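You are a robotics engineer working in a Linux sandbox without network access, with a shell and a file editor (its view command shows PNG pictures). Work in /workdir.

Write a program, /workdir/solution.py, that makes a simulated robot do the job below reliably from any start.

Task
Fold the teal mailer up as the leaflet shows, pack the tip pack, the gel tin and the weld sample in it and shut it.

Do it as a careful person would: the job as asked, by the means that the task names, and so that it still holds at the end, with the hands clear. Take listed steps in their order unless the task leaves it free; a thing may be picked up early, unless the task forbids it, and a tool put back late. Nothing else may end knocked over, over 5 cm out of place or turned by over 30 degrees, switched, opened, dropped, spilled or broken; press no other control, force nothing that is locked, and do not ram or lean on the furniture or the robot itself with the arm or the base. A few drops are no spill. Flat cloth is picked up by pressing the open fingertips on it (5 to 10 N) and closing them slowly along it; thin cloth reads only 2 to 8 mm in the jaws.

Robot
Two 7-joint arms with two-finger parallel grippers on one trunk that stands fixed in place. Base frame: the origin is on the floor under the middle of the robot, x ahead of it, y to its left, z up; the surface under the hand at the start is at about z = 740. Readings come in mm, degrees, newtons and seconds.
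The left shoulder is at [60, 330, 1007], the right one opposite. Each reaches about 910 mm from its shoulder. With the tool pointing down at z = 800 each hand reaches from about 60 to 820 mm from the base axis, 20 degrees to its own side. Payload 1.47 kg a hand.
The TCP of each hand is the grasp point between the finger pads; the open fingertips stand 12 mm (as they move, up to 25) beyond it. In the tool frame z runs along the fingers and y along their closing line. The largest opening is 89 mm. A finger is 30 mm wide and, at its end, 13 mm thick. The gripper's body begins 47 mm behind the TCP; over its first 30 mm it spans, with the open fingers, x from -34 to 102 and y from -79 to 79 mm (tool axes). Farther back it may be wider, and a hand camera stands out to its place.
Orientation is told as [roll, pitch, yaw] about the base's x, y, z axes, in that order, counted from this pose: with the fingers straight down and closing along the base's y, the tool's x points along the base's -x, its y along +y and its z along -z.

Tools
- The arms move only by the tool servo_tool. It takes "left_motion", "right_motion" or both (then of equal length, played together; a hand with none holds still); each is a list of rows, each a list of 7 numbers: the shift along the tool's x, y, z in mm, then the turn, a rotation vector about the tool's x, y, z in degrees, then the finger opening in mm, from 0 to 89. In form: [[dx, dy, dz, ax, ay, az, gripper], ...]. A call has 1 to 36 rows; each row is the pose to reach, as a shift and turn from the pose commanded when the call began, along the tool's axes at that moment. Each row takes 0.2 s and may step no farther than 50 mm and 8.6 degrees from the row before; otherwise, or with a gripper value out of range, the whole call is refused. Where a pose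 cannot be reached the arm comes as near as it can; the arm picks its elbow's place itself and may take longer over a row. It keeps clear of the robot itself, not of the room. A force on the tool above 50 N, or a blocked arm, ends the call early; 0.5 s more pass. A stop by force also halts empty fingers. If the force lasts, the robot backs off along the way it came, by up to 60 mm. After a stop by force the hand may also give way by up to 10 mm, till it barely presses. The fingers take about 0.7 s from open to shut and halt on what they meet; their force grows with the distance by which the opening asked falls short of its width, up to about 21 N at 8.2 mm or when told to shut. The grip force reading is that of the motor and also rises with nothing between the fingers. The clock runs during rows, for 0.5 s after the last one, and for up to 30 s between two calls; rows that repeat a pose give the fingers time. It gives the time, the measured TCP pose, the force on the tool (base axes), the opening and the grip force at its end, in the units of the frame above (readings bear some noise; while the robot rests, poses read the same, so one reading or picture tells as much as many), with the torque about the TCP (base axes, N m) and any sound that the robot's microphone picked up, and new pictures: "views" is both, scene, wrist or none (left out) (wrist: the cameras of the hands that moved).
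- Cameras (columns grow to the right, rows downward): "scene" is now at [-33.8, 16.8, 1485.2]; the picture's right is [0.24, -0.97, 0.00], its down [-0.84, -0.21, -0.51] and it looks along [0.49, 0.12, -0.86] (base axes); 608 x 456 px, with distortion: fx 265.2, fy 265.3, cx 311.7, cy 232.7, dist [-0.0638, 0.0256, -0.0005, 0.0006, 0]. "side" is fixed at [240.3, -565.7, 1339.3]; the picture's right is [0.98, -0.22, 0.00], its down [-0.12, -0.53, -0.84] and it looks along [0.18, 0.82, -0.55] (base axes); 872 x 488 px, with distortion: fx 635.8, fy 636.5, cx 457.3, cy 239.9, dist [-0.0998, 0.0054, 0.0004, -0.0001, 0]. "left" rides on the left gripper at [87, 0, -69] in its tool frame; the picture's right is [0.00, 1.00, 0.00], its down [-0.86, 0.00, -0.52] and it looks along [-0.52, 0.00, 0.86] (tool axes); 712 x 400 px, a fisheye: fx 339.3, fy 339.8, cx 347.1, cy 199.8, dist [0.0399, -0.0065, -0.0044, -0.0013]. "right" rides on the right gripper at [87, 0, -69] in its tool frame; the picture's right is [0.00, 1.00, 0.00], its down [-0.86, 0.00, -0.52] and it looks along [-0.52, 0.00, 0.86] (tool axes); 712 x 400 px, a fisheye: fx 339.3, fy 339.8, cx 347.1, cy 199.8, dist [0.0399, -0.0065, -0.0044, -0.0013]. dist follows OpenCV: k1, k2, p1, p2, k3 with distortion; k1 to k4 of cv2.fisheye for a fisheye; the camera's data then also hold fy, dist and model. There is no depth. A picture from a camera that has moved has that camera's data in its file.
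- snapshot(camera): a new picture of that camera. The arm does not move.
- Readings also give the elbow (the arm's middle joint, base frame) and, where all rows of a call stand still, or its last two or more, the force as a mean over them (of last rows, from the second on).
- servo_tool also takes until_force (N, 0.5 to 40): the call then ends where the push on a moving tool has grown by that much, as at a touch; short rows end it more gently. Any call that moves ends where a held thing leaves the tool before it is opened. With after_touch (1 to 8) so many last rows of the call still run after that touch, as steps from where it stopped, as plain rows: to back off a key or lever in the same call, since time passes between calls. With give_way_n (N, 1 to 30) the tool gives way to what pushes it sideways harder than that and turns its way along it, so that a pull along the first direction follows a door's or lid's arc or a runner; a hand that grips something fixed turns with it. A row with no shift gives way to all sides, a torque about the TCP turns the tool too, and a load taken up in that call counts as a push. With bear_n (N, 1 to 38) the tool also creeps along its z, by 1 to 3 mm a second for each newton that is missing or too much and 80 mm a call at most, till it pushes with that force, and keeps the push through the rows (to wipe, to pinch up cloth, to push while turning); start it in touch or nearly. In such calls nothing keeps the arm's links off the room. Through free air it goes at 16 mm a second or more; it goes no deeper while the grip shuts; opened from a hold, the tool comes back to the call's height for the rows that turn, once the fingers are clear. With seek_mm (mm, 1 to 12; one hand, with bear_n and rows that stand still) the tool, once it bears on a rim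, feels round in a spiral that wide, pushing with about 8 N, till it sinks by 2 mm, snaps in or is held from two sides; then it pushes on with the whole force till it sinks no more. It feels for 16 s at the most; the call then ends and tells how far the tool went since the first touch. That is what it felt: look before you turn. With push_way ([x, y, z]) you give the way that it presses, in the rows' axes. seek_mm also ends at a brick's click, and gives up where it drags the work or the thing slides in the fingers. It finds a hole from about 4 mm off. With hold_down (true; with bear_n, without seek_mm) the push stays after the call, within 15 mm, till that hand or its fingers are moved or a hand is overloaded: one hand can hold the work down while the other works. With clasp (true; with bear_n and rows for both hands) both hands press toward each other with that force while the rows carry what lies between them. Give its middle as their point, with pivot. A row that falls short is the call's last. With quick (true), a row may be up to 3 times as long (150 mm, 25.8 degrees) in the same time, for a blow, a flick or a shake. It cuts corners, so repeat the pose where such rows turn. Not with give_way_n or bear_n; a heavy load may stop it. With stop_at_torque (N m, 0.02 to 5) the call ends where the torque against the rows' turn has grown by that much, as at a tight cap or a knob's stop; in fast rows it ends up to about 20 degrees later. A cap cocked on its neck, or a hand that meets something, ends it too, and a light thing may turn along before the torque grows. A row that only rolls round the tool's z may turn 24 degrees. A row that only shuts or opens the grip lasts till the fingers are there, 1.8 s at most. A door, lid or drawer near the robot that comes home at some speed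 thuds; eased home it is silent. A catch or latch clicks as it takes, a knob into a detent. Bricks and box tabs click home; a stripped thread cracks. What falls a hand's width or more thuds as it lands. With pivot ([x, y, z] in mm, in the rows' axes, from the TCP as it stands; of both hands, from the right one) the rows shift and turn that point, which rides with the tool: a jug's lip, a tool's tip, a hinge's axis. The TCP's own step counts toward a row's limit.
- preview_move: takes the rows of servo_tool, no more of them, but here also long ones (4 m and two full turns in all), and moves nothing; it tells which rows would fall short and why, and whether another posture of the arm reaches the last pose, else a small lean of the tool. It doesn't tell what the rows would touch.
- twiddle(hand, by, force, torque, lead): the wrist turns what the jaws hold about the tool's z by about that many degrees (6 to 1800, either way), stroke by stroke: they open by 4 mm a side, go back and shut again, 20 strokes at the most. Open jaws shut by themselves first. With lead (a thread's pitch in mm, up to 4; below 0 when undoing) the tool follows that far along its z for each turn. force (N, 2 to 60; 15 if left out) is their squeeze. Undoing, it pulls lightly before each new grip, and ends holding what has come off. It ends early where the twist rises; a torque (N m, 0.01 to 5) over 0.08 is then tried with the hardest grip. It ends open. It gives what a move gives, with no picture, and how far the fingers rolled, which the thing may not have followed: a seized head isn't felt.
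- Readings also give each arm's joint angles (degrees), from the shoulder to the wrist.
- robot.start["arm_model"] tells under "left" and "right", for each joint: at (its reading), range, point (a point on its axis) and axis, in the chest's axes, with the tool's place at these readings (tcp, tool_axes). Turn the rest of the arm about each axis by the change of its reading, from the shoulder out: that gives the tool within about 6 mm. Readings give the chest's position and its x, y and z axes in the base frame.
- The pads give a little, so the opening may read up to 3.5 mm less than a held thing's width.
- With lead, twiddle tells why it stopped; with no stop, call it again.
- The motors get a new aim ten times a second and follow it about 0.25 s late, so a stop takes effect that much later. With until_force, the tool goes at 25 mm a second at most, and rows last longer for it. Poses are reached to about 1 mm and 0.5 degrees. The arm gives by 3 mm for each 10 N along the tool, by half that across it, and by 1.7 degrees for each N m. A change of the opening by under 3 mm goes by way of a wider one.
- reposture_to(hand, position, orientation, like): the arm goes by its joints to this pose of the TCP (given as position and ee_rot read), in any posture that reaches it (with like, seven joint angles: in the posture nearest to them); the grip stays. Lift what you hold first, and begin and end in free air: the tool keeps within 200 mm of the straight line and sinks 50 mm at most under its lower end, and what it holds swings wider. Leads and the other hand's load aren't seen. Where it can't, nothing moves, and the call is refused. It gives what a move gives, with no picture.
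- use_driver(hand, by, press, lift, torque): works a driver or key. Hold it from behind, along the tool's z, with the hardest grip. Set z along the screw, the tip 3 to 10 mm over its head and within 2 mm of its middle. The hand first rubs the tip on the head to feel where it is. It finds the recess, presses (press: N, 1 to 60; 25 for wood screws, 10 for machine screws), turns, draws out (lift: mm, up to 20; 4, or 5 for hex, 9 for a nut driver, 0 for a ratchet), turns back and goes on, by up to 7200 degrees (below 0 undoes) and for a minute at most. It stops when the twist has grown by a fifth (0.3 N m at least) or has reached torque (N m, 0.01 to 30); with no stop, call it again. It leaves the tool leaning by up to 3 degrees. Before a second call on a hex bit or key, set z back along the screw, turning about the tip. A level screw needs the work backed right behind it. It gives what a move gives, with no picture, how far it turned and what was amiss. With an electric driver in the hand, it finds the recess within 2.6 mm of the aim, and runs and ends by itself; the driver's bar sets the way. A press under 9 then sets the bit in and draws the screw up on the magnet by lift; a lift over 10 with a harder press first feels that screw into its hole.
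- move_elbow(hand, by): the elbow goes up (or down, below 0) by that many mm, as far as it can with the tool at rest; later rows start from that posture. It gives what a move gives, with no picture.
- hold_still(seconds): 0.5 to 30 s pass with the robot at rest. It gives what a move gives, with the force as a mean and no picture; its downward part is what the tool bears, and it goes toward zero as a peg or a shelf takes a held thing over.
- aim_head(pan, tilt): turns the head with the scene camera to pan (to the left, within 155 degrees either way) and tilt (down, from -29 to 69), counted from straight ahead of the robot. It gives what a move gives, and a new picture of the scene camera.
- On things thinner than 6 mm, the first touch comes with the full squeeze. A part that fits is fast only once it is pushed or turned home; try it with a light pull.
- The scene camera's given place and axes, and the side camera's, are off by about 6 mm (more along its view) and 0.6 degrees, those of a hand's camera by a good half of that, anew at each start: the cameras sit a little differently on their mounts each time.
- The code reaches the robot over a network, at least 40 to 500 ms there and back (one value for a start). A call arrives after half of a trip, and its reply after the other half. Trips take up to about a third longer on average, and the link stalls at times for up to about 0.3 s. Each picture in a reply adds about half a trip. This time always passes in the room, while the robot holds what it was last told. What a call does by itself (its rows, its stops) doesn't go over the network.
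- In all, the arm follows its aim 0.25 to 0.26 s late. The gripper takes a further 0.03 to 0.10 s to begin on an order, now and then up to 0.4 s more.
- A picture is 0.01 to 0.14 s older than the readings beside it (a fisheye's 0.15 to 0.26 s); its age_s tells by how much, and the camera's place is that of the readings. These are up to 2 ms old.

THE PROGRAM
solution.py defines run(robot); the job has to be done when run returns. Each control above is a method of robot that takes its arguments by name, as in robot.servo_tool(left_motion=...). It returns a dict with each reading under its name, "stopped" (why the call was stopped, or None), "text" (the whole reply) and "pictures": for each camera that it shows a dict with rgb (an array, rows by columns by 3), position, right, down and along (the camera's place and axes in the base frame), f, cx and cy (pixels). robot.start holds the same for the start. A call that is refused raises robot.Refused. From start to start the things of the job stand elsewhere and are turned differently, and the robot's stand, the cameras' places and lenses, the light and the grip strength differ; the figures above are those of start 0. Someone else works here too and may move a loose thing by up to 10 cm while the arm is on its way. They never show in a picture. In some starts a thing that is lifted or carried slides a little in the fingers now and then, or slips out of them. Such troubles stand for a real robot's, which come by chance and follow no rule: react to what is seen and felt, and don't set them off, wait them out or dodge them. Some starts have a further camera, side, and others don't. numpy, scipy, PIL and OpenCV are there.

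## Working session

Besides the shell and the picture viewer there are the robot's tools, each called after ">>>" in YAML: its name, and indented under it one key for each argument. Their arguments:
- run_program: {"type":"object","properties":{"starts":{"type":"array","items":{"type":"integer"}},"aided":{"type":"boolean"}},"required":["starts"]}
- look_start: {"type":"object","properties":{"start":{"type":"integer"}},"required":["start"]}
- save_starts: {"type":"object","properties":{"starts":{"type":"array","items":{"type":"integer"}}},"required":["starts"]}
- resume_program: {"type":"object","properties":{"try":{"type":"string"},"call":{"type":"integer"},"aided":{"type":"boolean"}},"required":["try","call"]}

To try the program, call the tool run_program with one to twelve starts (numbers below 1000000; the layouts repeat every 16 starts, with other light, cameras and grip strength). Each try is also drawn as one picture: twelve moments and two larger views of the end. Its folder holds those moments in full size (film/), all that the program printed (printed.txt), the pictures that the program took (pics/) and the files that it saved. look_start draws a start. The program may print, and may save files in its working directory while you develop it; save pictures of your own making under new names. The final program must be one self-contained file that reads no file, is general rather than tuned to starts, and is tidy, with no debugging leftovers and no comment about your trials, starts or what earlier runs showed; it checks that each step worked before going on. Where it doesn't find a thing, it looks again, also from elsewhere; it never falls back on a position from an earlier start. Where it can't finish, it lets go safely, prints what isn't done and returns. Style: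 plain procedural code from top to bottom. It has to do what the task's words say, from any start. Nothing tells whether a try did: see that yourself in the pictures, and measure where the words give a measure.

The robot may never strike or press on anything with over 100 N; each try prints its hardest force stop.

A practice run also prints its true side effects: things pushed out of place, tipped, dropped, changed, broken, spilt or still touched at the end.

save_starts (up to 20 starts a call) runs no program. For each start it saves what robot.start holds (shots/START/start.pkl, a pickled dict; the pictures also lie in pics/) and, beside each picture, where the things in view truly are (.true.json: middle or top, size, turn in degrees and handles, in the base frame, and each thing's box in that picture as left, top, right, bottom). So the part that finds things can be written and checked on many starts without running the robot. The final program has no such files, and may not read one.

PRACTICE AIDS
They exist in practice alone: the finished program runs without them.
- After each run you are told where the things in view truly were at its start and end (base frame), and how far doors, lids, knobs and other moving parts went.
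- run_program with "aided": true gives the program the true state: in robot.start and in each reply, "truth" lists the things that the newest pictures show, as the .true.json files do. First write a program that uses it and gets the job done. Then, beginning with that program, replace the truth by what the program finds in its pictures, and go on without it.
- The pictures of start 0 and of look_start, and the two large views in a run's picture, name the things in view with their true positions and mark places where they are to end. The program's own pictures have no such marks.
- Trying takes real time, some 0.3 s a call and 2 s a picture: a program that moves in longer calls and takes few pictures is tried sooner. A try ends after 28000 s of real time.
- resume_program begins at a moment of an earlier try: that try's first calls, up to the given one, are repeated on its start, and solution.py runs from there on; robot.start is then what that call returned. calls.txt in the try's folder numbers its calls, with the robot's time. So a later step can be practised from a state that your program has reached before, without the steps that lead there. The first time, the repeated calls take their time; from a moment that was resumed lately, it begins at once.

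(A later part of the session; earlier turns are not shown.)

```bash
cd /workdir; cat src/c_arms.py src/d_survey.py
```

```text
# ---------------------------------------------------------------- arms

Pose = namedtuple('Pose', 'tcp axes opening')
FINGERS_DOWN = np.diag([-1., 1., -1.])


def note(reply):
    now['reply'] = reply
    now['clicks'] += len(re.findall('heard.*click', reply['text']))
    return reply


def wait(seconds):
    note(now['robot'].hold_still(seconds=seconds))


def measured(hand):
    turned = Rotation.from_euler('xyz', now['reply'][hand + '_ee_rot'], degrees=True).as_matrix()
    return Pose(np.array(now['reply'][hand + '_position']), turned @ FINGERS_DOWN, now[hand].opening)


def force_on(hand):
    """The force on the tool in the mailer's axes."""
    return box_axes().T @ now['reply'][hand + '_contact_force']


def gap(hand):
    return now['reply'][hand + '_grip_width']


def turn_between(a, b):
    return Rotation.from_matrix(a.axes.T @ b.axes).as_rotvec(degrees=True)


def play(ways, step=40., spin=8., **options):
    """Take the hands through their lists of poses together, in rows of at most step mm and spin degrees."""
    rows = {hand: [now[hand]] for hand in ways}
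    for goals in zip(*ways.values()):
        legs = [(rows[hand][-1], goal) for hand, goal in zip(ways, goals)]
        count = max(max(np.linalg.norm(b.tcp - a.tcp) / step, np.linalg.norm(turn_between(a, b)) / spin) for a, b in legs)
        count = max(1, int(np.ceil(count - 1e-6)))
        for hand, (a, b) in zip(ways, legs):
            for t in np.arange(1, count + 1) / count:
                turned = Rotation.from_rotvec(t * turn_between(a, b), degrees=True).as_matrix()
                rows[hand].append(Pose(a.tcp + t * (b.tcp - a.tcp), a.axes @ turned, a.opening + t * (b.opening - a.opening)))
    for first in range(1, len(rows[hand]), 36):
        parts = {hand: rows[hand][first:first + 36] for hand in ways}
        motions = {hand + '_motion': [[*(now[hand].axes.T @ (row.tcp - now[hand].tcp)).tolist(),
                                       *turn_between(now[hand], row).tolist(), float(np.clip(row.opening, 0, 89))]
                                      for row in part] for hand, part in parts.items()}
        reply = note(now['robot'].servo_tool(**motions, **options))
        stop, short = reply['stopped'], 'out of reach' in reply['text']
        for hand, part in parts.items():
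            now[hand] = part[-1]
            if stop or short:
                now[hand] = measured(hand)
                miss = np.linalg.norm(now[hand].tcp - part[-1].tcp) + np.linalg.norm(turn_between(now[hand], part[-1]))
                if not stop and miss > 12:
                    raise OutOfReach(f'the {hand} hand cannot reach its place')
        if stop and 'held thing' in stop:
            row = int(re.search(r'row (\d+)', stop).group(1))
            return play({hand: rows[hand][min(first + row, len(rows[hand]) - 1):] for hand in ways}, 48, 8.4, **options)
        if stop:
            require('as much as was asked' in stop, stop)
            return True
    return False


def move(hand, *poses, **options):
    """Move one hand through the poses; tells whether an `until_force` touch ended the move."""
    return play({hand: poses}, **options)


def grip(hand, *openings):
    move(hand, *(now[hand]._replace(opening=opening) for opening in openings))


def shifted(pose, shift, opening=None):
    """The pose moved along the mailer's axes."""
    return Pose(pose.tcp + box_axes() @ shift, pose.axes, pose.opening if opening is None else opening)


def nudge(hand, *shifts, **options):
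    return move(hand, *(shifted(now[hand], shift) for shift in shifts), **options)


def settle(hand):
    """Take out what the arm misses of its commanded place."""
    goal = now[hand].tcp
    for _ in range(3):
        miss = goal - measured(hand).tcp
        if np.linalg.norm(miss) < 0.6:
            break
        move(hand, now[hand]._replace(tcp=now[hand].tcp + miss))


def bear(hand, force, tolerance=2.):
    """Lower or raise the hand till it presses down with this force."""
    stiffness = 3.5
    for _ in range(5):
        before = force_on(hand)[2]
        if abs(force - before) < tolerance:
            break
        sink = np.clip((force - before) / stiffness, -5, 4)
        nudge(hand, (0, 0, -sink))
        if min(before, force_on(hand)[2]) > 2 and abs(sink) > 0.8:
            stiffness = np.clip((force_on(hand)[2] - before) / sink, 1.2, 6)


def shoulder(hand):
    return np.array([60., -330. * SIDE[hand], 1007.])


def upright(heading):
    """Fingers down, with the camera's side toward this bearing."""
    return turn(UP, heading + 180) @ FINGERS_DOWN


def tilt_to(fingers):
    """The shortest turn from straight down to this direction."""
    axis = np.cross(-UP, fingers) + [1e-12, 0, 0]
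    return turn(axis, np.degrees(np.arctan2(np.linalg.norm(axis), -fingers[2])))


def headings(hand, pose):
    """Bearings of the wrist from the shoulder and of the camera's side, at most half a turn apart."""
    arm = bearing(pose.tcp - 247 * pose.axes[:, 2] - shoulder(hand))
    return arm, arm + wrap(bearing(tilt_to(pose.axes[:, 2]).T @ pose.axes[:, 0]) - arm)


def raised(pose, height):
    return pose._replace(tcp=np.maximum(pose.tcp, [-np.inf, -np.inf, now['bench'] + height]))


def travel(hand, goal, over=0.):
    """Go up to a height over the bench, across and down, turning the way that the wrist allows."""
    a, b = raised(now[hand], over), raised(goal, over)
    first, last = headings(hand, a)[1], headings(hand, b)[1]
    way = []
    for t in np.linspace(0, 1, int(abs(last - first) // 45) + 2)[1:-1]:
        axes = tilt_to((1 - t) * a.axes[:, 2] + t * b.axes[:, 2]) @ upright(first + t * (last - first))
        way.append(Pose(a.tcp + t * (b.tcp - a.tcp), axes, a.opening + t * (b.opening - a.opening)))
    move(hand, a, *way, b, goal)


def arm_at(hand, joints):
    """The TCP, the tool's axes and the joints' places at these joint angles."""
    start = now['robot'].start
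    model, axes, origin, places = now['arms'][hand], np.transpose(start['chest axes']), np.array(start['chest position']), []
    for axis, point, reading, angle in zip(model['axis'], model['point'], model['at'], joints):
        places.append(origin + axes @ point)
        axes = axes @ turn(axis, angle - reading)
        origin = places[-1] - axes @ point
    return origin + axes @ model['tcp'], axes @ np.transpose(model['tool_axes']), places


def joints_for(hand, pose, elbow):
    """Joint angles that reach the pose with the elbow up and swung outward by `elbow` degrees.

    The shoulder can take each posture in two ways; the right arm gets the one that lets it stretch out.
    """
    def misfit(joints):
        tcp, axes, places = arm_at(hand, joints)
        reach, upper_arm = places[5] - places[0], places[3] - places[0]
        side = np.cross(UP, reach)
        swing = np.degrees(np.arctan2(upper_arm @ side, upper_arm @ np.cross(reach, side) / np.linalg.norm(reach)))
        return np.r_[tcp - pose.tcp, 3 * turn_between(pose, Pose(tcp, axes, 0)), 0.1 * (swing + SIDE[hand] * elbow)]

    arm, camera = headings(hand, pose)
    low, high = np.transpose(now['arms'][hand]['range'])
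    guess = np.clip([SIDE[hand] * arm, 15, 0, 120, 0, 45, SIDE[hand] * (arm - camera)], low + 3, high - 3)
    joints = least_squares(misfit, guess, bounds=(low + 2, high - 2), max_nfev=40).x
    twin = np.r_[wrap(joints[0] + 180), -joints[1], wrap(joints[2] + 180), joints[3:]]
    if hand == 'right':
        return joints if joints[1] > 0 else twin
    return min(joints, twin, key=lambda option: max(abs(option[0]), abs(option[2])))


def hover(hand, goal, over=290., elbow=None):
    """Rise, swing the arm into a good posture above the goal and come down to it."""
    elbow = {'left': 5, 'right': 25}[hand] if elbow is None else elbow
    start, above = raised(now[hand], over), raised(goal, over)
    try:
        move(hand, start, start._replace(opening=goal.opening))
    except OutOfReach:
        nearer = start.tcp + 100 * turn(UP, bearing(shoulder(hand) - start.tcp))[:, 0]
        move(hand, Pose(nearer, start.axes, goal.opening))
    try:
        note(now['robot'].reposture_to(
            hand=hand, position=above.tcp.tolist(), like=joints_for(hand, above, elbow).tolist(),
            orientation=Rotation.from_matrix(above.axes @ FINGERS_DOWN).as_euler('xyz', degrees=True).tolist()))
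        now[hand] = measured(hand)
        require(not now['reply']['stopped'], now['reply']['stopped'])
    except now['robot'].Refused:
        pass
    travel(hand, goal, over)


def park(*hands):
    """Put the hands high up at their own sides, with their cameras looking across the bench."""
    for hand in hands:
        place = np.array([400., 130. - 330. * SIDE[hand], now['bench'] + 340])
        if np.linalg.norm(now[hand].tcp - place) > 5:
            hover(hand, Pose(place, upright(-90 * SIDE[hand]), 89), elbow=20)


# ---------------------------------------------------------------- poses in the mailer's frame

def box_axes():
    return turn(UP, now['mailer']['yaw'])


def to_base(point):
    return np.array([now['mailer']['x'], now['mailer']['y'], now['bench']]) + box_axes() @ point


def to_box(point):
    return box_axes().T @ (point - to_base((0, 0, 0)))


def leaning(toward_u, toward_v, camera):
    """Tool axes with the wrist leaning by these angles and the camera on the given side."""
    z = -np.array([np.tan(np.radians(toward_u)), np.tan(np.radians(toward_v)), 1])
    z /= np.linalg.norm(z)
    y = np.cross(z, camera)
    y /= np.linalg.norm(y)
    return box_axes() @ np.column_stack([np.cross(y, z), y, z])


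def tip_reach(opening):
    """How far the fingertips stand beyond the TCP."""
    return np.sqrt(55 ** 2 - (opening / 2 - 8.1) ** 2) - 29.7


def tips_at(point, axes, opening=0., offset=(0, 0, 0)):
    """The pose that puts the middle of the fingertips, or a place offset from it in tool axes, at the point."""
    return Pose(to_base(point) - axes @ np.add(offset, [0, 0, tip_reach(opening)]), axes, opening)


def pad_at(point, axes, opening, side, along=0.):
    """The pose that puts the pad's end of the finger on the given side at the point."""
    return tips_at(point, axes, opening, (along, np.sign(axes[:, 1] @ box_axes() @ side) * opening / 2, 0))


def push_at(point, axes, way):
    """The pose in which the shut fingertips, pushing along `way`, touch a panel whose middle plane is at the point."""
    x, y, _ = abs(axes.T @ box_axes() @ way)
    return tips_at(point - np.multiply(way, 15 * x + 7 * y + CARD / 2), axes)


def face(hinge, flat, angle, radius):
    """A point on the outer face of a panel that is folded up by the angle."""
    return polar(polar(hinge, flat, angle, radius), flat, angle - 90, CARD / 2)


# ---------------------------------------------------------------- survey and placing

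CELL = 3.
CELLS = np.stack(np.meshgrid(np.arange(120., 900, CELL), np.arange(-480., 780, CELL), [0.]), -1)[:, :, 0]
MID_BENCH = (abs(CELLS[..., 0] - 450) < 200) & (abs(CELLS[..., 1] - 100) < 380)
BLANK_MIDDLE = np.array([0., 30., 0.])


def take_views(*cameras):
    wait(0.5)
    return [view_of(camera, now['robot'].snapshot(camera=camera)['pictures'][camera]) for camera in cameras]


def from_above(view, layer, height=0.):
    """A layer of the view, laid onto the grid of cells at this height over the bench."""
    return sample(view[layer], project(view, CELLS + (now['bench'] + height) * UP))


def find_blank(views):
    """The flat blank's state, searched for around the largest teal patch on the bench."""
    teal = np.uint8(sum(from_above(view, 'teal') for view in views) > 0.7)
    count, labels, stats, _ = cv2.connectedComponentsWithStats(cv2.erode(teal, np.ones((9, 9))))
    require(count > 1, 'the mailer is not to be seen')
    x, y, _ = CELLS[labels == 1 + stats[1:, cv2.CC_STAT_AREA].argmax()].mean(0)
    state = search_pose(views, dict.fromkeys(PANELS, 0.) | {'x': x, 'y': y, 'yaw': 0.}, 100, 180)
    return refine(views, state, POSE, (16, 10, 6))


def feel_bench():
    """Measure the bench's height by touching the blank."""
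    middle = to_base(BLANK_MIDDLE)
    hover('left', Pose(middle + 70 * UP, upright(0), 0))
    require(nudge('left', (0, 0, -90), step=2.5, until_force=4), 'the bench is not to be felt')
    now['bench'] = measured('left').tcp[2] - tip_reach(0) - CARD
    nudge('left', (0, 0, 60))


def survey():
    """Find the blank, and learn from it how the cameras sit on their mounts."""
    views = take_views('scene', *HANDS)
    now['mailer'] = find_blank(views)
    feel_bench()
    for hand, s in SIDE.items():
        for heading, place in ((0, (20, -60 * s, 130)), (0, (70, -110 * s, 250)), (100 * s, (0, -80 * s, 250))):
            hover(hand, Pose(to_base(BLANK_MIDDLE) + place, turn((1, 0, 0), 20 * s) @ upright(heading), 89))
            views += take_views(hand)
        park(hand)
    now['mailer'] = refine(views, now['mailer'], POSE, (16, 10, 6, 4, 3), ('scene', *HANDS))


def unlike_wood(view, height=0.):
    """For each cell, how far its colour is from the bench's: 0 for bare wood, about 1 for grey."""
    rgb = from_above(view, 'smooth', height) + 6
    colour = np.log(rgb[..., [0, 2]] / rgb[..., [1]])
    wood = np.median(colour[MID_BENCH & (from_above(view, 'teal', height) < -0.3)], 0)
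    return np.linalg.norm(colour - wood, axis=-1) / np.linalg.norm(wood)


def choose_work_place():
    """The blank's pose that suits both arms and leaves room around it on the bench."""
    view = take_views('scene')[0]
    free = cv2.medianBlur(np.uint8((unlike_wood(view) < 0.4) | (from_above(view, 'teal') > 0.3)), 7)
    room = CELL * (cv2.distanceTransform(free, cv2.DIST_L2, 5) - cv2.distanceTransform(1 - free, cv2.DIST_L2, 5))
    needed = np.vstack([EDGE_PLACE, [(u, v, 0) for u in (-270, -240, 240) for v in (-40, 0, 40)]])

    def cost(place):
        points = needed @ turn(UP, place['yaw']).T + [place['x'], place['y'], 0]
        clearance = sample(room, ((points - CELLS[0, 0]) / CELL)[None, :, :2]).min()
        left, right = (np.hypot(*([place['x'], place['y']] - shoulder(hand)[:2])) for hand in HANDS)
        strain = max(0, 325 - left) + max(0, right - 695)
        return 5 * max(0, 22 - clearance) + 3 * strain + np.hypot(place['x'] - 380, place['y'] - 245)

    return min(({'x': x, 'y': y, 'yaw': bearing([x, y, 0] - shoulder('left')) - 92}
                for x in np.arange(350., 460, 5) for y in np.arange(180., 300, 5)), key=cost)


def drag_pose(hand, shift, angle, height):
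    spun = turn(UP, angle)
    axes = spun @ turn((1, 0, 0), 12 * SIDE[hand]) @ upright(0)
    tips = to_base(BLANK_MIDDLE) + shift + spun @ [0, -100 * SIDE[hand], CARD + 1.3 + height]
    return Pose(tips - tip_reach(0) * axes[:, 2], axes, 0)


def drag(shift, angle):
    """Slide and turn the flat blank under the fingertips of both hands, which it follows with some lag."""
    def at(hand, t, height):
        return drag_pose(hand, shift * (1.3 * t - 0.15), angle * 1.4 * (t - 0.5), height)

    play({hand: [at(hand, 0, 40)] for hand in HANDS})
    play({hand: [at(hand, 0, 3)] for hand in HANDS}, step=10)
    play({hand: [at(hand, 0, 0)] for hand in HANDS}, step=3)
    for t in (0, 1 / 3, 2 / 3):
        for hand in HANDS:
            bear(hand, 6)
        goals = {hand: [at(hand, t + 1 / 3, (now[hand].tcp - at(hand, t, 0).tcp)[2])] for hand in HANDS}
        for _ in range(4):
            if not play(goals, step=2, spin=1.2, until_force=12):
                break
    play({hand: [shifted(now[hand], 20 * UP), shifted(now[hand], 150 * UP)] for hand in HANDS})
    x, y, _ = to_base(BLANK_MIDDLE) + shift - turn(UP, angle) @ box_axes() @ BLANK_MIDDLE
    now['mailer'].update(x=x, y=y, yaw=wrap(now['mailer']['yaw'] + angle))


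def place_blank():
    """Drag the blank to the work place. It is brought near before it is turned far."""
    goal = now['work place'] = choose_work_place()
    middle = [goal['x'], goal['y'], now['bench']] + turn(UP, goal['yaw']) @ BLANK_MIDDLE
    for hand in HANDS:
        hover(hand, drag_pose(hand, 0, 0, 150))
    for _ in range(20):
        look()
        shift, angle = middle - to_base(BLANK_MIDDLE), wrap(goal['yaw'] - now['mailer']['yaw'])
        distance = np.linalg.norm(shift)
        if distance < 16 and abs(angle) < 5:
            return
        drag(shift * min(1, 70 / distance), np.clip(angle, -32, 32) if distance < 70 else 0)
    raise Failed('the blank does not follow the fingers')
```

```bash
cd /workdir; cat src/e_fold.py
```

```text
# ---------------------------------------------------------------- holding the mailer

def outward(hand):
    return np.array([SIDE[hand], 0., 0.])


def facing(hand):
    """A camera side toward the front that the hand's wrist can take."""
    return (-0.36, -1, 0) if hand == 'left' else FRONT


def stands(fold, least, most=180):
    require(least <= now['mailer'][fold] <= most, f"the {fold} stands at {now['mailer'][fold]:.0f} degrees")


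def press_on(hand, u, v, axes, opening=0., force=22.):
    """Hold the card down with the fingertips."""
    low = min((axes @ [x, y, 0])[2] for x in (-13, 13) for y in (-opening / 2 - 6, opening / 2 + 6))
    touch = tips_at((u, v, CARD - low), axes, opening)
    move(hand, shifted(touch, 100 * UP), shifted(touch, 70 * UP))
    require(not move(hand, shifted(touch, 6 * UP), step=5, until_force=6), 'something is under the holding hand')
    move(hand, shifted(touch, -3 * UP), step=3)
    bear(hand, force, 3)
    now['mailer']['base'] = 0


def flap_holder(hand, u=132):
    """Where and how the hand holds its own side flap down."""
    return u * SIDE[hand], -19, leaning(18 * SIDE[hand], 9, (SIDE[hand], 0.5, 0)), 40


def base_holder(hand):
    """Where and how the hand holds the base down between the walls."""
    return 54 * SIDE[hand], -10, leaning(12 * SIDE[hand], 0, facing(hand)), 0


def hover_to_hold(hand, u, v, axes, opening, height=150, **options):
    hover(hand, tips_at((u, v, height), axes, opening), **options)


def lift_off(hand, height=150):
    opening = now[hand].opening + 8 * (now[hand].opening > 0)
    move(hand, now[hand]._replace(opening=opening), shifted(now[hand], height * UP, opening))


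def wall_pinch(hand, lean, height, opening):
    return tips_at((89.7 * SIDE[hand], -29, height), leaning(0, lean, FRONT), opening)


def pinch_wall(hand, lean):
    """Hold the box by its finished side wall."""
    move(hand, wall_pinch(hand, lean, 85, 30))
    require(not move(hand, wall_pinch(hand, lean, 35, 30), step=5, until_force=6), 'a finger met the side wall')
    move(hand, wall_pinch(hand, lean, 35, 15), wall_pinch(hand, lean, 35, 0))
    grip(hand, 0)
    require(6 < gap(hand) < 15, f'the {hand} wall is not in the fingers')
    bear(hand, 5)


def leave_wall(hand):
    grip(hand, 15, 30, 30)
    nudge(hand, 45 * UP, (100 * SIDE[hand], -20, 100))


def catch_edge(hand, edge, away, axes, opening, force):
    """Set the outer finger on the bench beside a free edge and press its pad on that edge.

    Returns the place that the pad is commanded to.
    """
    move(hand, pad_at(edge + 8 * away + 50 * UP, axes, opening, away))
    require(not move(hand, pad_at(edge + 8 * away + 4 * UP, axes, opening, away), step=5, until_force=6),
            'something lies beside the edge')
    settle(hand)
    nudge(hand, -4 * UP, step=2)
    bear(hand, 3, 1.2)
    for inward in (4, 4, 3, 2, 2, 2, 2, 2, 2):
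        nudge(hand, -inward * away - np.clip(1 - force_on(hand)[2] / 4, -0.3, 1) * UP, step=2)
        if force_on(hand) @ away > force:
            return to_box(now[hand].tcp - pad_at((0, 0, 0), axes, opening, away).tcp + to_base((0, 0, 0)))
    raise Failed('the edge is not to be felt')


# ---------------------------------------------------------------- front wall, back wall and ears

def set_crease(hand):
    """Keep a wall pressed far over for a while, which lessens its spring-back."""
    for _ in range(2):
        bear(hand, 14, 1.5)
        wait(3)


def raise_front():
    """Tip the base up about the back crease to get hold of the front wall, then lay it down at the work place."""
    camera, back_hinge = (-1, 0, 0), np.array([45, 51.5, 0])
    axes, holder = leaning(0, -6, camera), (45, 80, leaning(-30, 15, -FRONT), 0)
    hover('right', pad_at((45, -118, 130), axes, 50, FRONT))
    hover_to_hold('left', *holder, elbow=35)
    look()
    if now['mailer']['front wall'] > 35:
        return
    press_on('left', *holder, 20)
    if now['mailer']['back wall'] < 7:
        pad = catch_edge('right', back_hinge + 161 * FRONT, FRONT, axes, 50, 7)
        radius = (pad - back_hinge) @ FRONT
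        move('right', *(pad_at(polar(pad - radius * FRONT, FRONT, angle, radius), axes, 50, FRONT) for angle in range(2, 51, 2)))
        nudge('right', (0, -30, 10))

    axes, back_hinge = leaning(0, 0, camera), back_hinge + [0, 1.5, 0]
    move('right', *(pad_at((45, -119, z), axes, 89, FRONT) for z in (120, 18)))
    move('right', *(pad_at(polar(back_hinge, FRONT, angle, 158) - 22 * UP, axes, 89, FRONT) for angle in range(15, 55, 3)))
    crease = polar(back_hinge, FRONT, 48, 103)
    move('right', tips_at(crease + [0, -1, 12], axes, 60), *(tips_at(crease + 6 * UP, axes, g) for g in (20, 0, 0, 0)), step=8)
    require(1.2 < gap('right') < 12, 'the front wall is not in the fingers')
    nudge('left', 120 * UP, (-80, 0, 160))
    now['mailer'].update({'front wall': 44, 'back wall': 19}, **now['work place'])
    move('right', *(tips_at((45, -66, z), leaning(0, 0, camera)) for z in (25, 5)), step=8, spin=2)
    grip('right', 15, 50, 50)
    nudge('right', (0, -10, 70), (0, -20, 130))
    look('base', 'front wall', 'back wall')
    stands('front wall', 30)


def fold_front():
    """Push the front wall far past upright, so that it springs back to upright."""
    hinge, holder = (60, -51.5, CARD / 2), (-54, 33, leaning(0, 20, -FRONT), 40)

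    def push(angle):
        axes = leaning(0, np.interp(angle, [60, 120], [0, -10]), (-1, 0, 0))
        return tips_at(face(hinge, FRONT, angle, 46) + np.interp(angle, [40, 90], [18, 9]) * FRONT, axes)

    hover_to_hold('left', *holder, elbow=35)
    hover('right', shifted(push(45), (0, -15, 95)))
    look('base', 'front wall', 'back wall')
    press_on('left', *holder)
    look('front wall')
    first = now['mailer']['front wall'] - 3
    move('right', *(shifted(push(first), (0, -18, z)) for z in (50, -4)))
    move('right', *(push(angle) for angle in np.linspace(first, 156, 12)))
    set_crease('right')
    move('right', *(push(angle) for angle in range(150, 59, -10)))
    nudge('right', (0, -15, 100))
    lift_off('left')
    now['mailer'].update({'front wall': 86, 'left front ear': -16, 'right front ear': -16})
    look('base', 'front wall', 'back wall')
    stands('front wall', 74)


def fold_back():
    """Raise the lid with the back wall, then slide down and push the wall far past upright."""
    hinge, flat = (30, 51.5, CARD / 2), -FRONT

    def push(place, angle):
        axes = leaning(-10, np.interp(angle, [30, 90], [0, 25]), (-1, 0, 0))
        return tips_at(np.maximum(place + 9 * flat, [-np.inf, -np.inf, 4]), axes)

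    def under_edge(angle):
        return push(polar(hinge, flat, angle, 205) - UP * (25 * np.sin(np.radians(angle)) + max(0, 60 - angle) / 4), angle)

    def on_face(*places):
        return [push(face(hinge, flat, angle, radius), angle + 30 * (radius < 100)) for angle, radius in places]

    hover_to_hold('right', *flap_holder('right', 183))
    hover('left', raised(shifted(under_edge(20), 20 * flat), 280))
    look('base', 'back wall')
    press_on('right', *flap_holder('right', 183))
    look('back wall', 'lid')
    first = min(now['mailer']['back wall'], 60)
    move('left', raised(shifted(under_edge(first), 20 * flat), 200), shifted(under_edge(first), 20 * flat))
    move('left', *(under_edge(angle) for angle in np.linspace(first, 65, 10)))
    move('left', *on_face(*((angle, np.interp(angle, [70, 100], [178, 160])) for angle in range(70, 131, 5))))
    move('left', *on_face((120, 160), (110, 160), (105, 160)))
    move('left', *on_face((103, 85)), step=20)
    move('left', *on_face(*((angle, 85) for angle in range(105, 141, 5)), (141, 70), (143, 55), (148, 50), (150, 50)))
    set_crease('left')
    move('left', *on_face((140, 50), (130, 50), *((angle, 55) for angle in range(120, 79, -10)), (70, 65)))
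    nudge('left', (0, 40, 200))
    lift_off('right')
    now['mailer'].update({'back wall': 86, 'left back ear': -7, 'right back ear': -7})
    look('back wall', 'lid')
    stands('back wall', 76)


def push_ear(hand, end, first, last, height, axes_at):
    """Sweep an ear inward about its upright crease. `end` is -1 at the front and 1 at the back."""
    s = SIDE[hand]

    def push(angle):
        cos, sin = np.cos(np.radians(angle)), np.sin(np.radians(angle))
        radius = np.interp(angle, [40, 85, 95, 125], [42, 31, 31, 40])
        return push_at((s * (90 + radius * cos), end * (52.5 - radius * sin), height), axes_at(angle), (-s * sin, -end * cos, 0))

    travel(hand, shifted(push(first), (20 * s, 0, 30)), 100)
    move(hand, *(push(angle) for angle in np.linspace(first, last, int(last - first) // 10 + 1)))
    wait(2)
    move(hand, *(push(angle) for angle in np.linspace(last, min(last, 95), 6)))
    nudge(hand, (25 * s, 0, 0), (60 * s, -10, 60), (60 * s, -10, 100))


def fold_ears(hand):
    """Turn both ears of the hand's side inward while the other hand holds the base."""
    s, mailer = SIDE[hand], now['mailer']
    back, front = f'{hand} back ear', f'{hand} front ear'
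    under_wing, behind = leaning(38 * s, 0, outward(hand)), leaning(25 * s, -21, facing(hand))
    hover_to_hold(OTHER[hand], *base_holder(OTHER[hand]), 170)
    hover(hand, tips_at((165 * s, 70, 100), under_wing))
    look(back, front)
    press_on(OTHER[hand], *base_holder(OTHER[hand]))
    if now['mailer'][back] < 25:
        push_ear(hand, 1, -30, 80, 22, lambda angle: under_wing)
        now['mailer'][back] = 42
    hover(hand, tips_at((170 * s, 0, 120), behind), elbow=35 if hand == 'right' else 0)
    look(back)
    if now['mailer'][back] < 76:
        push_ear(hand, 1, min(now['mailer'][back] - 25, 30), 148, 18, lambda angle: behind)
    if now['mailer'][front] < 76:
        push_ear(hand, -1, min(now['mailer'][front] - 22, 30), 148, 16,
                 lambda angle: leaning(s * np.interp(angle, [20, 90], [30, 15]), 0, facing(hand)))
    lift_off(OTHER[hand], 170)
    now['mailer'].update({back: 85, front: 85})
    look(back, front, 'front wall', 'back wall')
    stands(back, 72)
    stands(front, 72)


def square_walls():
    """Push the front and back walls upright again, so that the ears lie low for the side walls."""
    front, back = leaning(-15, 0, facing('left')), leaning(-10, 0, facing('left'))
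    hover_to_hold('right', *flap_holder('right', 183))
    hover('left', push_at((-60, -75, 130), front, -FRONT))
    look()
    press_on('right', *flap_holder('right', 183))
    move('left', push_at((-60, -75, 90), front, -FRONT), push_at((-60, -72, 42), front, -FRONT))
    move('left', push_at((-60, -47, 42), front, -FRONT), step=8)
    wait(2)
    move('left', push_at((-60, -70, 42), front, -FRONT), step=8)
    behind = on_panel('lid', 0, 260)[1] + 30
    move('left', shifted(now['left'], 100 * UP),
         *(push_at((-40, v, z), back, FRONT) for v, z in ((-60, 250), (behind, 250), (behind, 195))))
    move('left', push_at((-40, 33, 195), back, FRONT), step=15)
    wait(2)
    move('left', push_at((-40, 95, 195), back, FRONT), step=15)
    move('left', push_at((-40, 95, 260), back, FRONT), push_at((-170, 0, 260), back, FRONT))
    lift_off('right')
    look('front wall', 'back wall', 'lid')
    stands('front wall', 77)
    stands('back wall', 80)


# ---------------------------------------------------------------- side walls

def outer_pad(hand, u, z, lean, opening):
    return pad_at((u * SIDE[hand], -10, z), leaning(lean * SIDE[hand], 0, FRONT), opening, outward(hand))


def inner_pad(hand, u, z, lean, opening):
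    return pad_at((u * SIDE[hand], -10, z), leaning(lean * SIDE[hand], 0, FRONT), opening, -outward(hand))


def raise_side(hand):
    """Curl the side flap's end off the bench, get hold of it and stand the outer wall up."""
    away = outward(hand)

    def on_arc(hinge, angle, radius):
        u, _, z = polar(hinge, (1, 0, 0), angle, radius)
        return u, z

    pad = catch_edge(hand, 215 * away + [0, -10, 0], away, leaning(6 * SIDE[hand], 0, FRONT), 40, 4.5)
    hinge, radius = (153.2, 0, pad[2]), abs(pad[0]) - 153.2
    move(hand, *(outer_pad(hand, *on_arc(hinge, angle, radius), 6 + angle / 6, 40) for angle in range(3, 67, 3)))
    wait(2)
    move(hand, *(outer_pad(hand, *on_arc(hinge, angle, radius + slack), lean, 40)
                 for angle, slack, lean in ((62, 8, 17), (45, 14, 18), (25, 14, 20))), outer_pad(hand, 222, 8, 20, 40), step=10)
    move(hand, *(outer_pad(hand, u, z, 20, 40) for u, z in ((203, 8), (192, 20), (182, 31), (172, 37), (166, 39))), step=8)
    move(hand, *(outer_pad(hand, 166, 39, 20, opening) for opening in (30, 20, 10, 0, 0, 0)))
    require(1.2 < gap(hand) < 7, f'the {hand} flap is not in the fingers')

    def holding(angle):
        lean = np.interp(angle, [10, 90], [20, 5])
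        return outer_pad(hand, *on_arc(polar((94.6, 0, CARD / 2), (1, 0, 0), angle, 58), 90 - lean, 33), lean, 0)

    move(hand, *(holding(angle) for angle in range(10, 96, 5)))
    wait(2)
    move(hand, *(holding(angle) for angle in range(90, 54, -5)))
    grip(hand, 16, 16)
    nudge(hand, 13 * away + 50 * UP, 55 * away + 50 * UP)
    now['mailer'].update({f'{hand} outer wall': 54, f'{hand} wall top': 13, f'{hand} inner wall': 3})


def bend_over(hand):
    """Push the side flap upright, tip its end over the ears and press the wall's top flat."""
    move(hand, *(inner_pad(hand, *place) for place in (
        (190, 125, 15, 10), (185, 76, 15, 10), (150, 74, 20, 30), (125, 78, 20, 40), (101, 80, 20, 50))), step=15)
    move(hand, *(inner_pad(hand, u, z, 20, 55) for u, z in ((91, 73), (86, 67), (84, 62))), step=3)
    bear(hand, 17)
    move(hand, *(inner_pad(hand, u, z, 20, 55) for u, z in ((82, 61), (70, 61), (55, 61))), step=4)


def lock_side(hand):
    """Pinch the inner wall against the outer one, stroke it down into its slot and press on the top."""
    axes = leaning(0, 0, FRONT)
    move(hand, *(outer_pad(hand, *place) for place in (
        (97, 45, 20, 47), (97, 39, 12, 43), (98, 35, 3, 38), (100, 30, -7, 31))), step=5, spin=3)
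    move(hand, *(outer_pad(hand, 98, 29, -8, opening) for opening in (25, 19, 13, 7, 7)))
    move(hand, *[tips_at((90 * SIDE[hand], -10, 30), axes, 4)] * 2, spin=3)
    require(6 < gap(hand) < 16, f'the {hand} wall is not doubled in the fingers')
    height, clicks = measured(hand).tcp[2], now['clicks']
    for _ in range(10):
        if now['clicks'] == clicks and force_on(hand)[2] < 32 and measured(hand).tcp[2] > height - 15:
            nudge(hand, -3 * UP, step=2)
    move(hand, *[measured(hand)._replace(opening=25)] * 2)
    move(hand, tips_at((90 * SIDE[hand], -10, 75), axes, 25), *[outer_pad(hand, 90, 75, 6, 0)] * 3)
    move(hand, outer_pad(hand, 90, 63, 6, 0), step=5)
    bear(hand, 12)
    for force in (19, 26):
        if now['clicks'] == clicks:
            bear(hand, force)
    move(hand, outer_pad(hand, 90, 90, 6, 0), outer_pad(hand, 130, 140, 6, 60))
    now['mailer'].update({f'{hand} outer wall': 90, f'{hand} wall top': 80, f'{hand} inner wall': 100})


def fold_side(hand):
    """Fold one side wall. The other hand holds its own flap, or its wall once that is done."""
    other, folds = OTHER[hand], [f'{hand} {name}' for name in ('outer wall', 'wall top', 'inner wall')]
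    by_wall = now['mailer'][f'{other} outer wall'] > 80
    if by_wall:
        hover(other, wall_pinch(other, 0, 130, 30))
    else:
        hover_to_hold(other, *flap_holder(other))
    hover(hand, outer_pad(hand, 210, 140, 6, 40))
    look()
    if by_wall:
        pinch_wall(other, 0)
    else:
        press_on(other, *flap_holder(other))
    look()
    if now['mailer'][folds[0]] < 35:
        raise_side(hand)
        look(*folds)
        stands(folds[0], 35)
    clicks = now['clicks']
    if now['mailer'][folds[2]] < 50:
        bend_over(hand)
    else:
        move(hand, *(outer_pad(hand, u, z, 20, 60) for u, z in ((150, 110), (150, 32), (125, 38), (105, 45))), step=15)
    lock_side(hand)
    if by_wall:
        leave_wall(other)
    else:
        lift_off(other)
    look(*folds)
    require(now['clicks'] > clicks, f'the tab of the {hand} wall did not click')
```

```bash
cd /workdir; cat src/f_pack.py src/g_run.py; echo ------; cat dev/p.py; echo ------; cat dev/aid.py; echo -----; cat mk lg2 ed.py
```

```text
# ---------------------------------------------------------------- packing

Item = namedtuple('Item', 'length width height held grasp_height place')
ITEMS = {'tip pack': Item(70, 40, 17, 40, 3, -44),
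         'gel tin': Item(47, 47, 18, 47, 3, 43),
         'weld sample': Item(60, 36, 19, 4, 7, -2)}


def find_item(name, views):
    pass


def grasp_pose(name, found, height, opening):
    """The right hand over the item, closing across its width. It leans back if the item lies far out."""
    item, middle = ITEMS[name], np.array([*found[:2], now['bench']])
    reach = middle - shoulder('right')
    arm, lean = bearing(reach), np.clip((np.hypot(*reach[:2]) - 665) / 4.3, 0, 15)
    heading = arm + 90 if item.length == item.width else arm - 20 + (found[2] - arm + 20) % 180
    axes = turn(np.cross(reach, UP), lean) @ upright(heading)
    tips = middle + UP * (item.grasp_height + height + abs(axes[2, 0]) * 13 + abs(axes[2, 1]) * opening / 2)
    return Pose(tips - tip_reach(item.held) * axes[:, 2], axes, opening)


def holds(name):
    require(abs(gap('right') - ITEMS[name].held + 1) < 3.5, f'the {name} is not in the fingers')


def pick(name):
    opening = ITEMS[name].held + 26
    found = find_item(name, take_views('scene', 'right'))
    hover('right', grasp_pose(name, found, 110, opening), 180)
    for _ in range(4):
        before, found = found, find_item(name, take_views('right'))
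        travel('right', grasp_pose(name, found, 70, opening))
        if np.hypot(*(found - before)[:2]) < 3:
            break
    move('right', grasp_pose(name, found, 30, opening))
    require(not move('right', grasp_pose(name, found, 0, opening), step=5, until_force=6), f'a finger met the {name}')
    grip('right', ITEMS[name].held, 0, 0)
    now['carrying'] = True
    holds(name)
    nudge('right', 85 * UP, step=20)
    holds(name)


def pack(name):
    """Lay an item on the base. The hand comes in from the right, in front of the lid's wing."""
    item = ITEMS[name]
    lean = -12 * np.sign(item.place) * (abs(item.place) > 20)

    def over_place(height):
        pose = tips_at((item.place, -1, CARD + item.grasp_height + height), leaning(lean, -4, FRONT), item.held)
        return pose._replace(opening=0)

    pick(name)
    travel('right', tips_at((250, -10, 90), leaning(0, 0, FRONT)))
    holds(name)
    look()
    travel('right', over_place(85))
    look()
    holds(name)
    move('right', over_place(2 + 0.4 * abs(lean)), step=5, until_force=5)
    grip('right', item.held + 7, item.held + 7)
    now['carrying'] = False
    move('right', now['right']._replace(tcp=now['right'].tcp - 95 * now['right'].axes[:, 2]), step=20)
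    move('right', tips_at((0, -20, 130), leaning(0, -10, FRONT), 89))
    look()
    move('right', tips_at((250, -20, 130), leaning(0, -10, FRONT), 89))


# ---------------------------------------------------------------- shutting

def fold_wing(hand):
    """Sweep a wing of the standing lid round to the front and pinch it against the lid."""
    s, other, wing = SIDE[hand], OTHER[hand], f'{hand} lid wing'
    axes = leaning(45 * s, 0, outward(hand))

    def pad(u, v, opening=58):
        """The front pad at v from the lid."""
        return pad_at((s * u, on_panel('lid', 0, 158)[1] + 1 + v, 108), axes, opening, FRONT, -15)

    def push(angle):
        cos, sin = np.cos(np.radians(angle)), np.sin(np.radians(angle))
        radius, thickness = np.interp(angle, [60, 100], [42, 40]), np.interp(angle, [0, 45, 89, 91], [13, 7, 7, 0])
        return pad(82 + radius * cos + 1.4 * sin, thickness - radius * sin + 1.4 * cos)

    hover(other, shifted(wall_pinch(other, -12, 130, 30), 70 * outward(other) + 15 * FRONT))
    hover(hand, shifted(pad(152, 24), 40 * UP), 220)
    look('back wall', 'lid', wing)
    pinch_wall(other, -12)
    look('back wall', 'lid')
    move(hand, pad(152, 22), pad(124, 20))
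    move(hand, *(push(angle) for angle in range(10, 121, 10)))
    move(hand, pad(54, -30, 45), pad(52, -22, 28), pad(52, -14, 16), pad(52, -12, 14), pad(52, -12, 14))
    wait(2)
    move(hand, pad(52, -22, 30), pad(56, -34, 50), pad(70, -44, 62), pad(95, -44, 62), shifted(pad(150, -44, 62), 40 * UP), step=20)
    leave_wall(other)
    now['mailer'][wing] = 94
    look(wing, 'back wall', 'lid')
    stands(wing, 86)


TUCK = 116
LID_HINGE = np.array([0, 53.5, 59.3])


def on_lid(u, slope, short=0.):
    """A point of the lid, `short` from the tuck flap's crease, with the lid open by `slope`."""
    return polar(LID_HINGE, FRONT, slope, 99.6 - short) + [u, 0, 0]


def back_stop(v, height=30):
    """The left hand's open fingers as a stop behind the back wall, their front at v."""
    axes = leaning(-28, 35, -FRONT)
    front = min((box_axes().T @ axes @ [x, y, 0])[1] for x in (-15, 15) for y in (-48, 48))
    return tips_at((-15, v - front, height), axes, 89)


def crease_tuck():
    """Take the tuck flap at its corner and bend it to the front."""
    slope = 180 - now['mailer']['back wall'] - now['mailer']['lid'] - 2

    def holding(bend, opening=0, back=0):
        axes = turn(box_axes()[:, 0], 90 - slope + bend) @ leaning(45, 0, (-1, 0, 0))
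        pose = tips_at(polar(on_lid(42, slope), FRONT, slope - bend, 29), axes, opening)
        return pose._replace(tcp=pose.tcp - back * axes[:, 2])

    first = now['mailer']['tuck flap']
    hover('right', holding(first, 40, 80))
    move('right', holding(first, 40), step=15)
    move('right', *(holding(first, opening) for opening in (15, 0, 0, 0)))
    require(1.2 < gap('right') < 7, 'the tuck flap is not in the fingers')
    move('right', *(holding(bend) for bend in np.linspace(first, 90, 19)))
    wait(2)
    move('right', *(holding(bend) for bend in (80, 70, 60, 52)), holding(52, 15), holding(52, 30), holding(52, 30), holding(52, 30, 80))
    now['mailer']['tuck flap'] = 50


def rolled(roll):
    return turn(box_axes()[:, 0], roll) @ leaning(15, 0, (-1, 0, 0))


def astride(slope, bend, roll, clear=CARD / 2):
    """The front finger on the tuck flap and the rear one on the lid, so that both angles are held."""
    front = polar(on_lid(15, slope), FRONT, slope - bend, np.interp(slope, [15, 60, 80], [21, 27, 31]))
    front = polar(front, FRONT, slope - bend + 90, clear)
    across, normal = polar(0, -FRONT, roll, 1), polar(0, FRONT, slope + 90, 1)
    if slope - bend > roll - 5:
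        opening = (on_lid(15, slope) - front) @ across + 5
    else:
        opening = ((LID_HINGE - front) @ normal + CARD / 2) / (across @ normal)
    return tips_at(front + across * opening / 2, rolled(roll), opening, (-15, 0, 0))


def rear_finger(slope, short, roll, opening):
    return pad_at(polar(on_lid(15, slope, short), FRONT, slope + 90, CARD / 2), rolled(roll), opening, -FRONT, -15)


def shut_lid():
    """Crease the tuck flap, steer it in behind the front wall and press the lid down."""
    hover('right', tips_at((170, -20, 200), leaning(25, 0, FRONT), 89))
    hover('left', shifted(back_stop(110, 110), (-60, 0, 0)), 260, 45)
    look('back wall', 'lid', 'tuck flap')
    move('left', back_stop(95, 90), back_stop(70))
    move('left', back_stop(55), step=8)
    look('back wall', 'lid', 'tuck flap')
    if now['mailer']['tuck flap'] < 42:
        crease_tuck()
    hover('right', shifted(astride(89, 50, -5, 10), 60 * UP))
    look('back wall', 'lid', 'tuck flap')
    stands('tuck flap', 35)
    move('right', astride(89, 50, -5, 10), step=15)
    move('right', *(astride(*stage) for stage in (
        (89, 55, -5), (86, 70, -5), (83, 82, -8), (80, 92, -10), (74, 100, -10), (66, 106, -7),
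        (57, 110, -2), (46, TUCK - 2, 5), (35, TUCK, 12), (26, TUCK - 1, 18), (15, 106, 21))), step=8)
    move('right', *(rear_finger(*stage) for stage in (
        (14, 32, 15, 38), (13, 32, 7, 48), (12, 31, 0, 58), (11, 30, 0, 70), (6, 25, 0, 70), (2, 25, 0, 70))), step=4)
    bear('right', 8)
    wait(2)
    nudge('right', 20 * UP, step=5)
    nudge('right', 120 * UP)
    nudge('left', (-10, 25, 20), (-100, 40, 120))
    now['mailer'].update({'back wall': 90, 'lid': 90, 'tuck flap': 88})
    look('lid')
    stands('lid', 84)


# ---------------------------------------------------------------- the job

def let_go():
    """Set down what is carried, open the fingers a little and draw low hands back along their fingers."""
    for hand in HANDS:
        now[hand] = measured(hand)
        if hand == 'right' and now.pop('carrying', False) and gap(hand) > 2:
            nudge(hand, -(now[hand].tcp[2] - now['bench']) * UP, step=5, until_force=4)
        if now[hand].tcp[2] < now['bench'] + 280:
            grip(hand, *[min(89, gap(hand) + 12)] * 2)
            try:
                move(hand, now[hand]._replace(tcp=now[hand].tcp - 60 * now[hand].axes[:, 2]), step=15)
            except Failed:
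                pass


def achieve(step, *arguments):
    """Do a step from the parked hands. If it fails, let go, see how things stand and try again."""
    for attempts_left in (2, 1, 0):
        try:
            park(*HANDS)
            return step(*arguments)
        except Failed as trouble:
            print(f'{step.__name__}: {trouble}')
            let_go()
            if not attempts_left:
                raise
            park(*HANDS)
            look_afresh()


def run(robot):
    now.update(robot=robot, reply=robot.start, clicks=0, bench=740., arms=robot.start['arm_model'],
               mailer=dict.fromkeys(POSE, 0.), mount={camera: np.zeros(6) for camera in ('scene', *HANDS)})
    for hand in HANDS:
        now[hand] = Pose(None, None, min(89., gap(hand)))
        now[hand] = measured(hand)
    try:
        achieve(survey)
        achieve(place_blank)
        achieve(raise_front)
        achieve(fold_front)
        achieve(fold_back)
        achieve(fold_ears, 'right')
        achieve(fold_ears, 'left')
        achieve(square_walls)
        achieve(fold_side, 'left')
        achieve(fold_side, 'right')
        for name in ITEMS:
            achieve(pack, name)
        achieve(fold_wing, 'right')
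        achieve(fold_wing, 'left')
        achieve(shut_lid)
        park(*HANDS)
        print('The mailer is folded, packed and shut.')
    except Failed as trouble:
        print(f'Not done: {trouble}.')
------

# ======== development patch
import pickle, sys, time, builtins
np.set_printoptions(precision=1, suppress=True, linewidth=220)
_LOG = open('log.txt', 'w', buffering=1)
def _say(*a): _LOG.write(' '.join(str(x) for x in a) + '\n')
def print(*a): _say('PRINT', *a); builtins.print(*a)
_D = {'truth': {}, 'seen': {}, 'n': 0, 't0': time.time()}
def _truth(reply):
    for t in reply.get('truth') or []: _D['truth'][t['name']] = t
def _true_state():
    T = _D['truth']
    if 'teal mailer' not in T: return None
    m = T['teal mailer']; k = 51.5 * (1 - np.cos(np.radians(m['tilt'])))
    return {n: T.get('teal mailer ' + n, {}).get('now', 0.) for n in PANELS} | dict(x=m['centre'][0] + np.sin(np.radians(m['yaw'])) * k, y=m['centre'][1] - np.cos(np.radians(m['yaw'])) * k, yaw=m['yaw'], base=m['tilt'])
def _changes():
    s = _true_state() or {}; out = []
    for k, v in s.items():
        if abs(v - _D['seen'].get(k, 0)) > 1.2: _D['seen'][k] = v; out.append('%s:%d' % (k, round(v)))
    return ', '.join(out)
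_note = note
def note(reply): _truth(reply); return _note(reply)
def _caller():
    f = sys._getframe(2); names = []
    while f and f.f_code.co_name != 'run':
        if f.f_code.co_name not in ('move', 'play', 'wrapped', '<lambda>', 'nudge', 'grip', '_play', 'both', 'repeat'): names.append(f.f_code.co_name)
        f = f.f_back
    return '<'.join(names[:2])
_play = play
def play(ways, *a, **k):
    try: return _play(ways, *a, **k)
    finally:
        r = now['reply']; extra = ' | '.join(l for l in r['text'].split('\n') if not l.startswith(('clock', 'left_', 'right_', 'chest', 'head')) and 'joints allow' not in l and l.strip())
        for h in ways:
            p = measured(h); q = np.round(r[h + '_joint angles']).astype(int); tip = p.tcp + p.axes[:, 2] * tip_reach(p.opening)
            lim = np.array(now['arms'][h]['range']); near = min((q - lim[:, 0]).min(), (lim[:, 1] - q).min()) < 6
            _say('%.0f' % r['clock'], _caller(), h[0], np.round(to_box(tip)).astype(int), 'F', np.round(force_on(h)).astype(int), 'g', gap(h), *(['gf%.0f' % r[h + '_grip_force']] if r[h + '_grip_force'] > 2 else []), 'e%.1f' % np.linalg.norm(p.tcp - now[h].tcp), _changes(), ('LIM %s' % q) if near else '', extra[:200])
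_hover = hover
def hover(hand, *a, **k):
    _hover(hand, *a, **k); _say('  posture', hand, np.round(now['reply'][hand + '_joint angles']).astype(int))
def take_views(*cameras):
    wait(.5); pics = {}
    for c in cameras:
        r = now['robot'].snapshot(camera=c); _truth(r); pics[c] = r['pictures'][c]
    _D['n'] += 1; name = 'v%04d_%s' % (now['reply']['clock'], _caller().replace('<', '-'))
    pickle.dump(dict(pics={c: dict(p, rgb=cv2.imencode('.png', p['rgb'])[1]) for c, p in pics.items()}, true=_true_state(), truth=_D['truth'], belief=dict(now['mailer']), mount=now['mount'], bench=now['bench'],
                     hands={h: tuple(measured(h)) for h in HANDS}, args=_D.get('args')), open(name + '.pkl', 'wb'))
    return [view_of(c, p) for c, p in pics.items()]
def _error():
    t, m = _true_state(), now['mailer']
    return '' if t is None else 'err %s %s' % (np.array([m['x'] - t['x'], m['y'] - t['y'], wrap(m['yaw'] - t['yaw'])]), {n: round(m[n] - t[n]) for n in PANELS if abs(m[n] - t[n]) > 6})
def _checkpoint(name):
    wait(.5); keep = {k: tuple(v) if k in HANDS else v for k, v in now.items() if k not in ('robot', 'reply', 'views')}
    pickle.dump(dict(keep, clock=now['reply']['clock'], truth=_D['truth']), open('cp_%s.pkl' % name, 'wb')); _say('== checkpoint', name, now['reply']['clock'], 'real %.0f' % (time.time() - _D['t0']), _error())
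def _stage(f):
    def wrapped(*a):
        name = '_'.join([f.__name__] + [str(x).replace(' ', '') for x in a])
        if _D.get('done'): return
        if 'RESUME' in globals() and not _D.get('resumed'):
            if name == RESUME[0]:
                import base64; d = pickle.loads(base64.b64decode(min(RESUME[1], key=lambda c: abs(c[0] - now['robot'].start['clock']))[1])); _D['truth'] = d.pop('truth'); now.update(d); _D['resumed'] = True
                for h in HANDS: now[h] = Pose(*now[h])
            return
        f(*a); _checkpoint(name)
        if name == globals().get('UNTIL'): _D['done'] = True
    return wrapped
_achieve = achieve
def achieve(step, *a):
    def f(*a): _achieve(step, *a)
    f.__name__ = step.__name__; _stage(f)(*a)
_choose = choose_work_place
def choose_work_place():
    g = _choose(); _say('GOAL', {k: round(float(v)) for k, v in g.items()}); return g
------
def look(*folds):
    _D['args'] = folds; take_views(*HANDS); t = _true_state()
    now['mailer'].update({k: float(t[k]) for k in POSE + folds})
def find_item(name, views):
    t = _D['truth'][name]; return np.array([*t['centre'][:2], t['yaw']], float)
_park = park
def park(*hands):
    _park(*hands)
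    if len(hands) == 2: take_views('scene', *HANDS)
def look_afresh():
    take_views('scene', *HANDS); now['mailer'].update({k: float(v) for k, v in _true_state().items()})
_stands = stands
def stands(fold, least, most=180):
    if now['mailer'][fold] < least: _say('WARN', fold, now['mailer'][fold], least)
    _stands(fold, least - 10, most)
-----
#!/bin/bash
cd /workdir; cat src/*.py "${@/#/dev/}" > solution.py; python3 -m py_compile solution.py
#!/bin/bash
# lg2 RUN START FROM [TO] : compact log of one try between checkpoints
d=$(ls -d /workdir/runs/$(printf %03d $1)_start$2); sed -n "/${3:-.}/,/${4:-zzzz}/p" $d/log.txt | grep -v "hover<hover\|travel<hover .*[0-9] *$\|settle<" | sed -e "s/'//g; s/right /R /g; s/left /L /g; s/ wall//g; s/front/fr/g; s/back/bk/g; s/<achieve//; s/: /:/g; s/  */ /g; s/\[ /[/g; s/the force on the tool//; s/; the commanded.*//" | cut -c1-${W:-170}
import glob
def sub(*pairs):
    for a,b in zip(pairs[::2],pairs[1::2]):
        hits=[f for f in sorted(glob.glob('/workdir/src/*.py')) if a in open(f).read()]
        assert len(hits)==1,(a,hits); s=open(hits[0]).read(); assert s.count(a)==1,(a,s.count(a)); open(hits[0],'w').write(s.replace(a,b))
def func(name,new):
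    import re
    for f in sorted(glob.glob('/workdir/src/*.py')):
        s=open(f).read(); m=re.search(r'^def %s\(.*?(?=^\S|\Z)'%name,s,re.S|re.M)
        if m:
            e=re.compile(r'^\S',re.M).search(s,s.index('\n',m.start())+1); e=e.start() if e else len(s)
            open(f,'w').write(s[:m.start()]+(new.strip('\n')+'\n\n\n' if new.strip() else '')+s[e:]); return
    raise KeyError(name)
```

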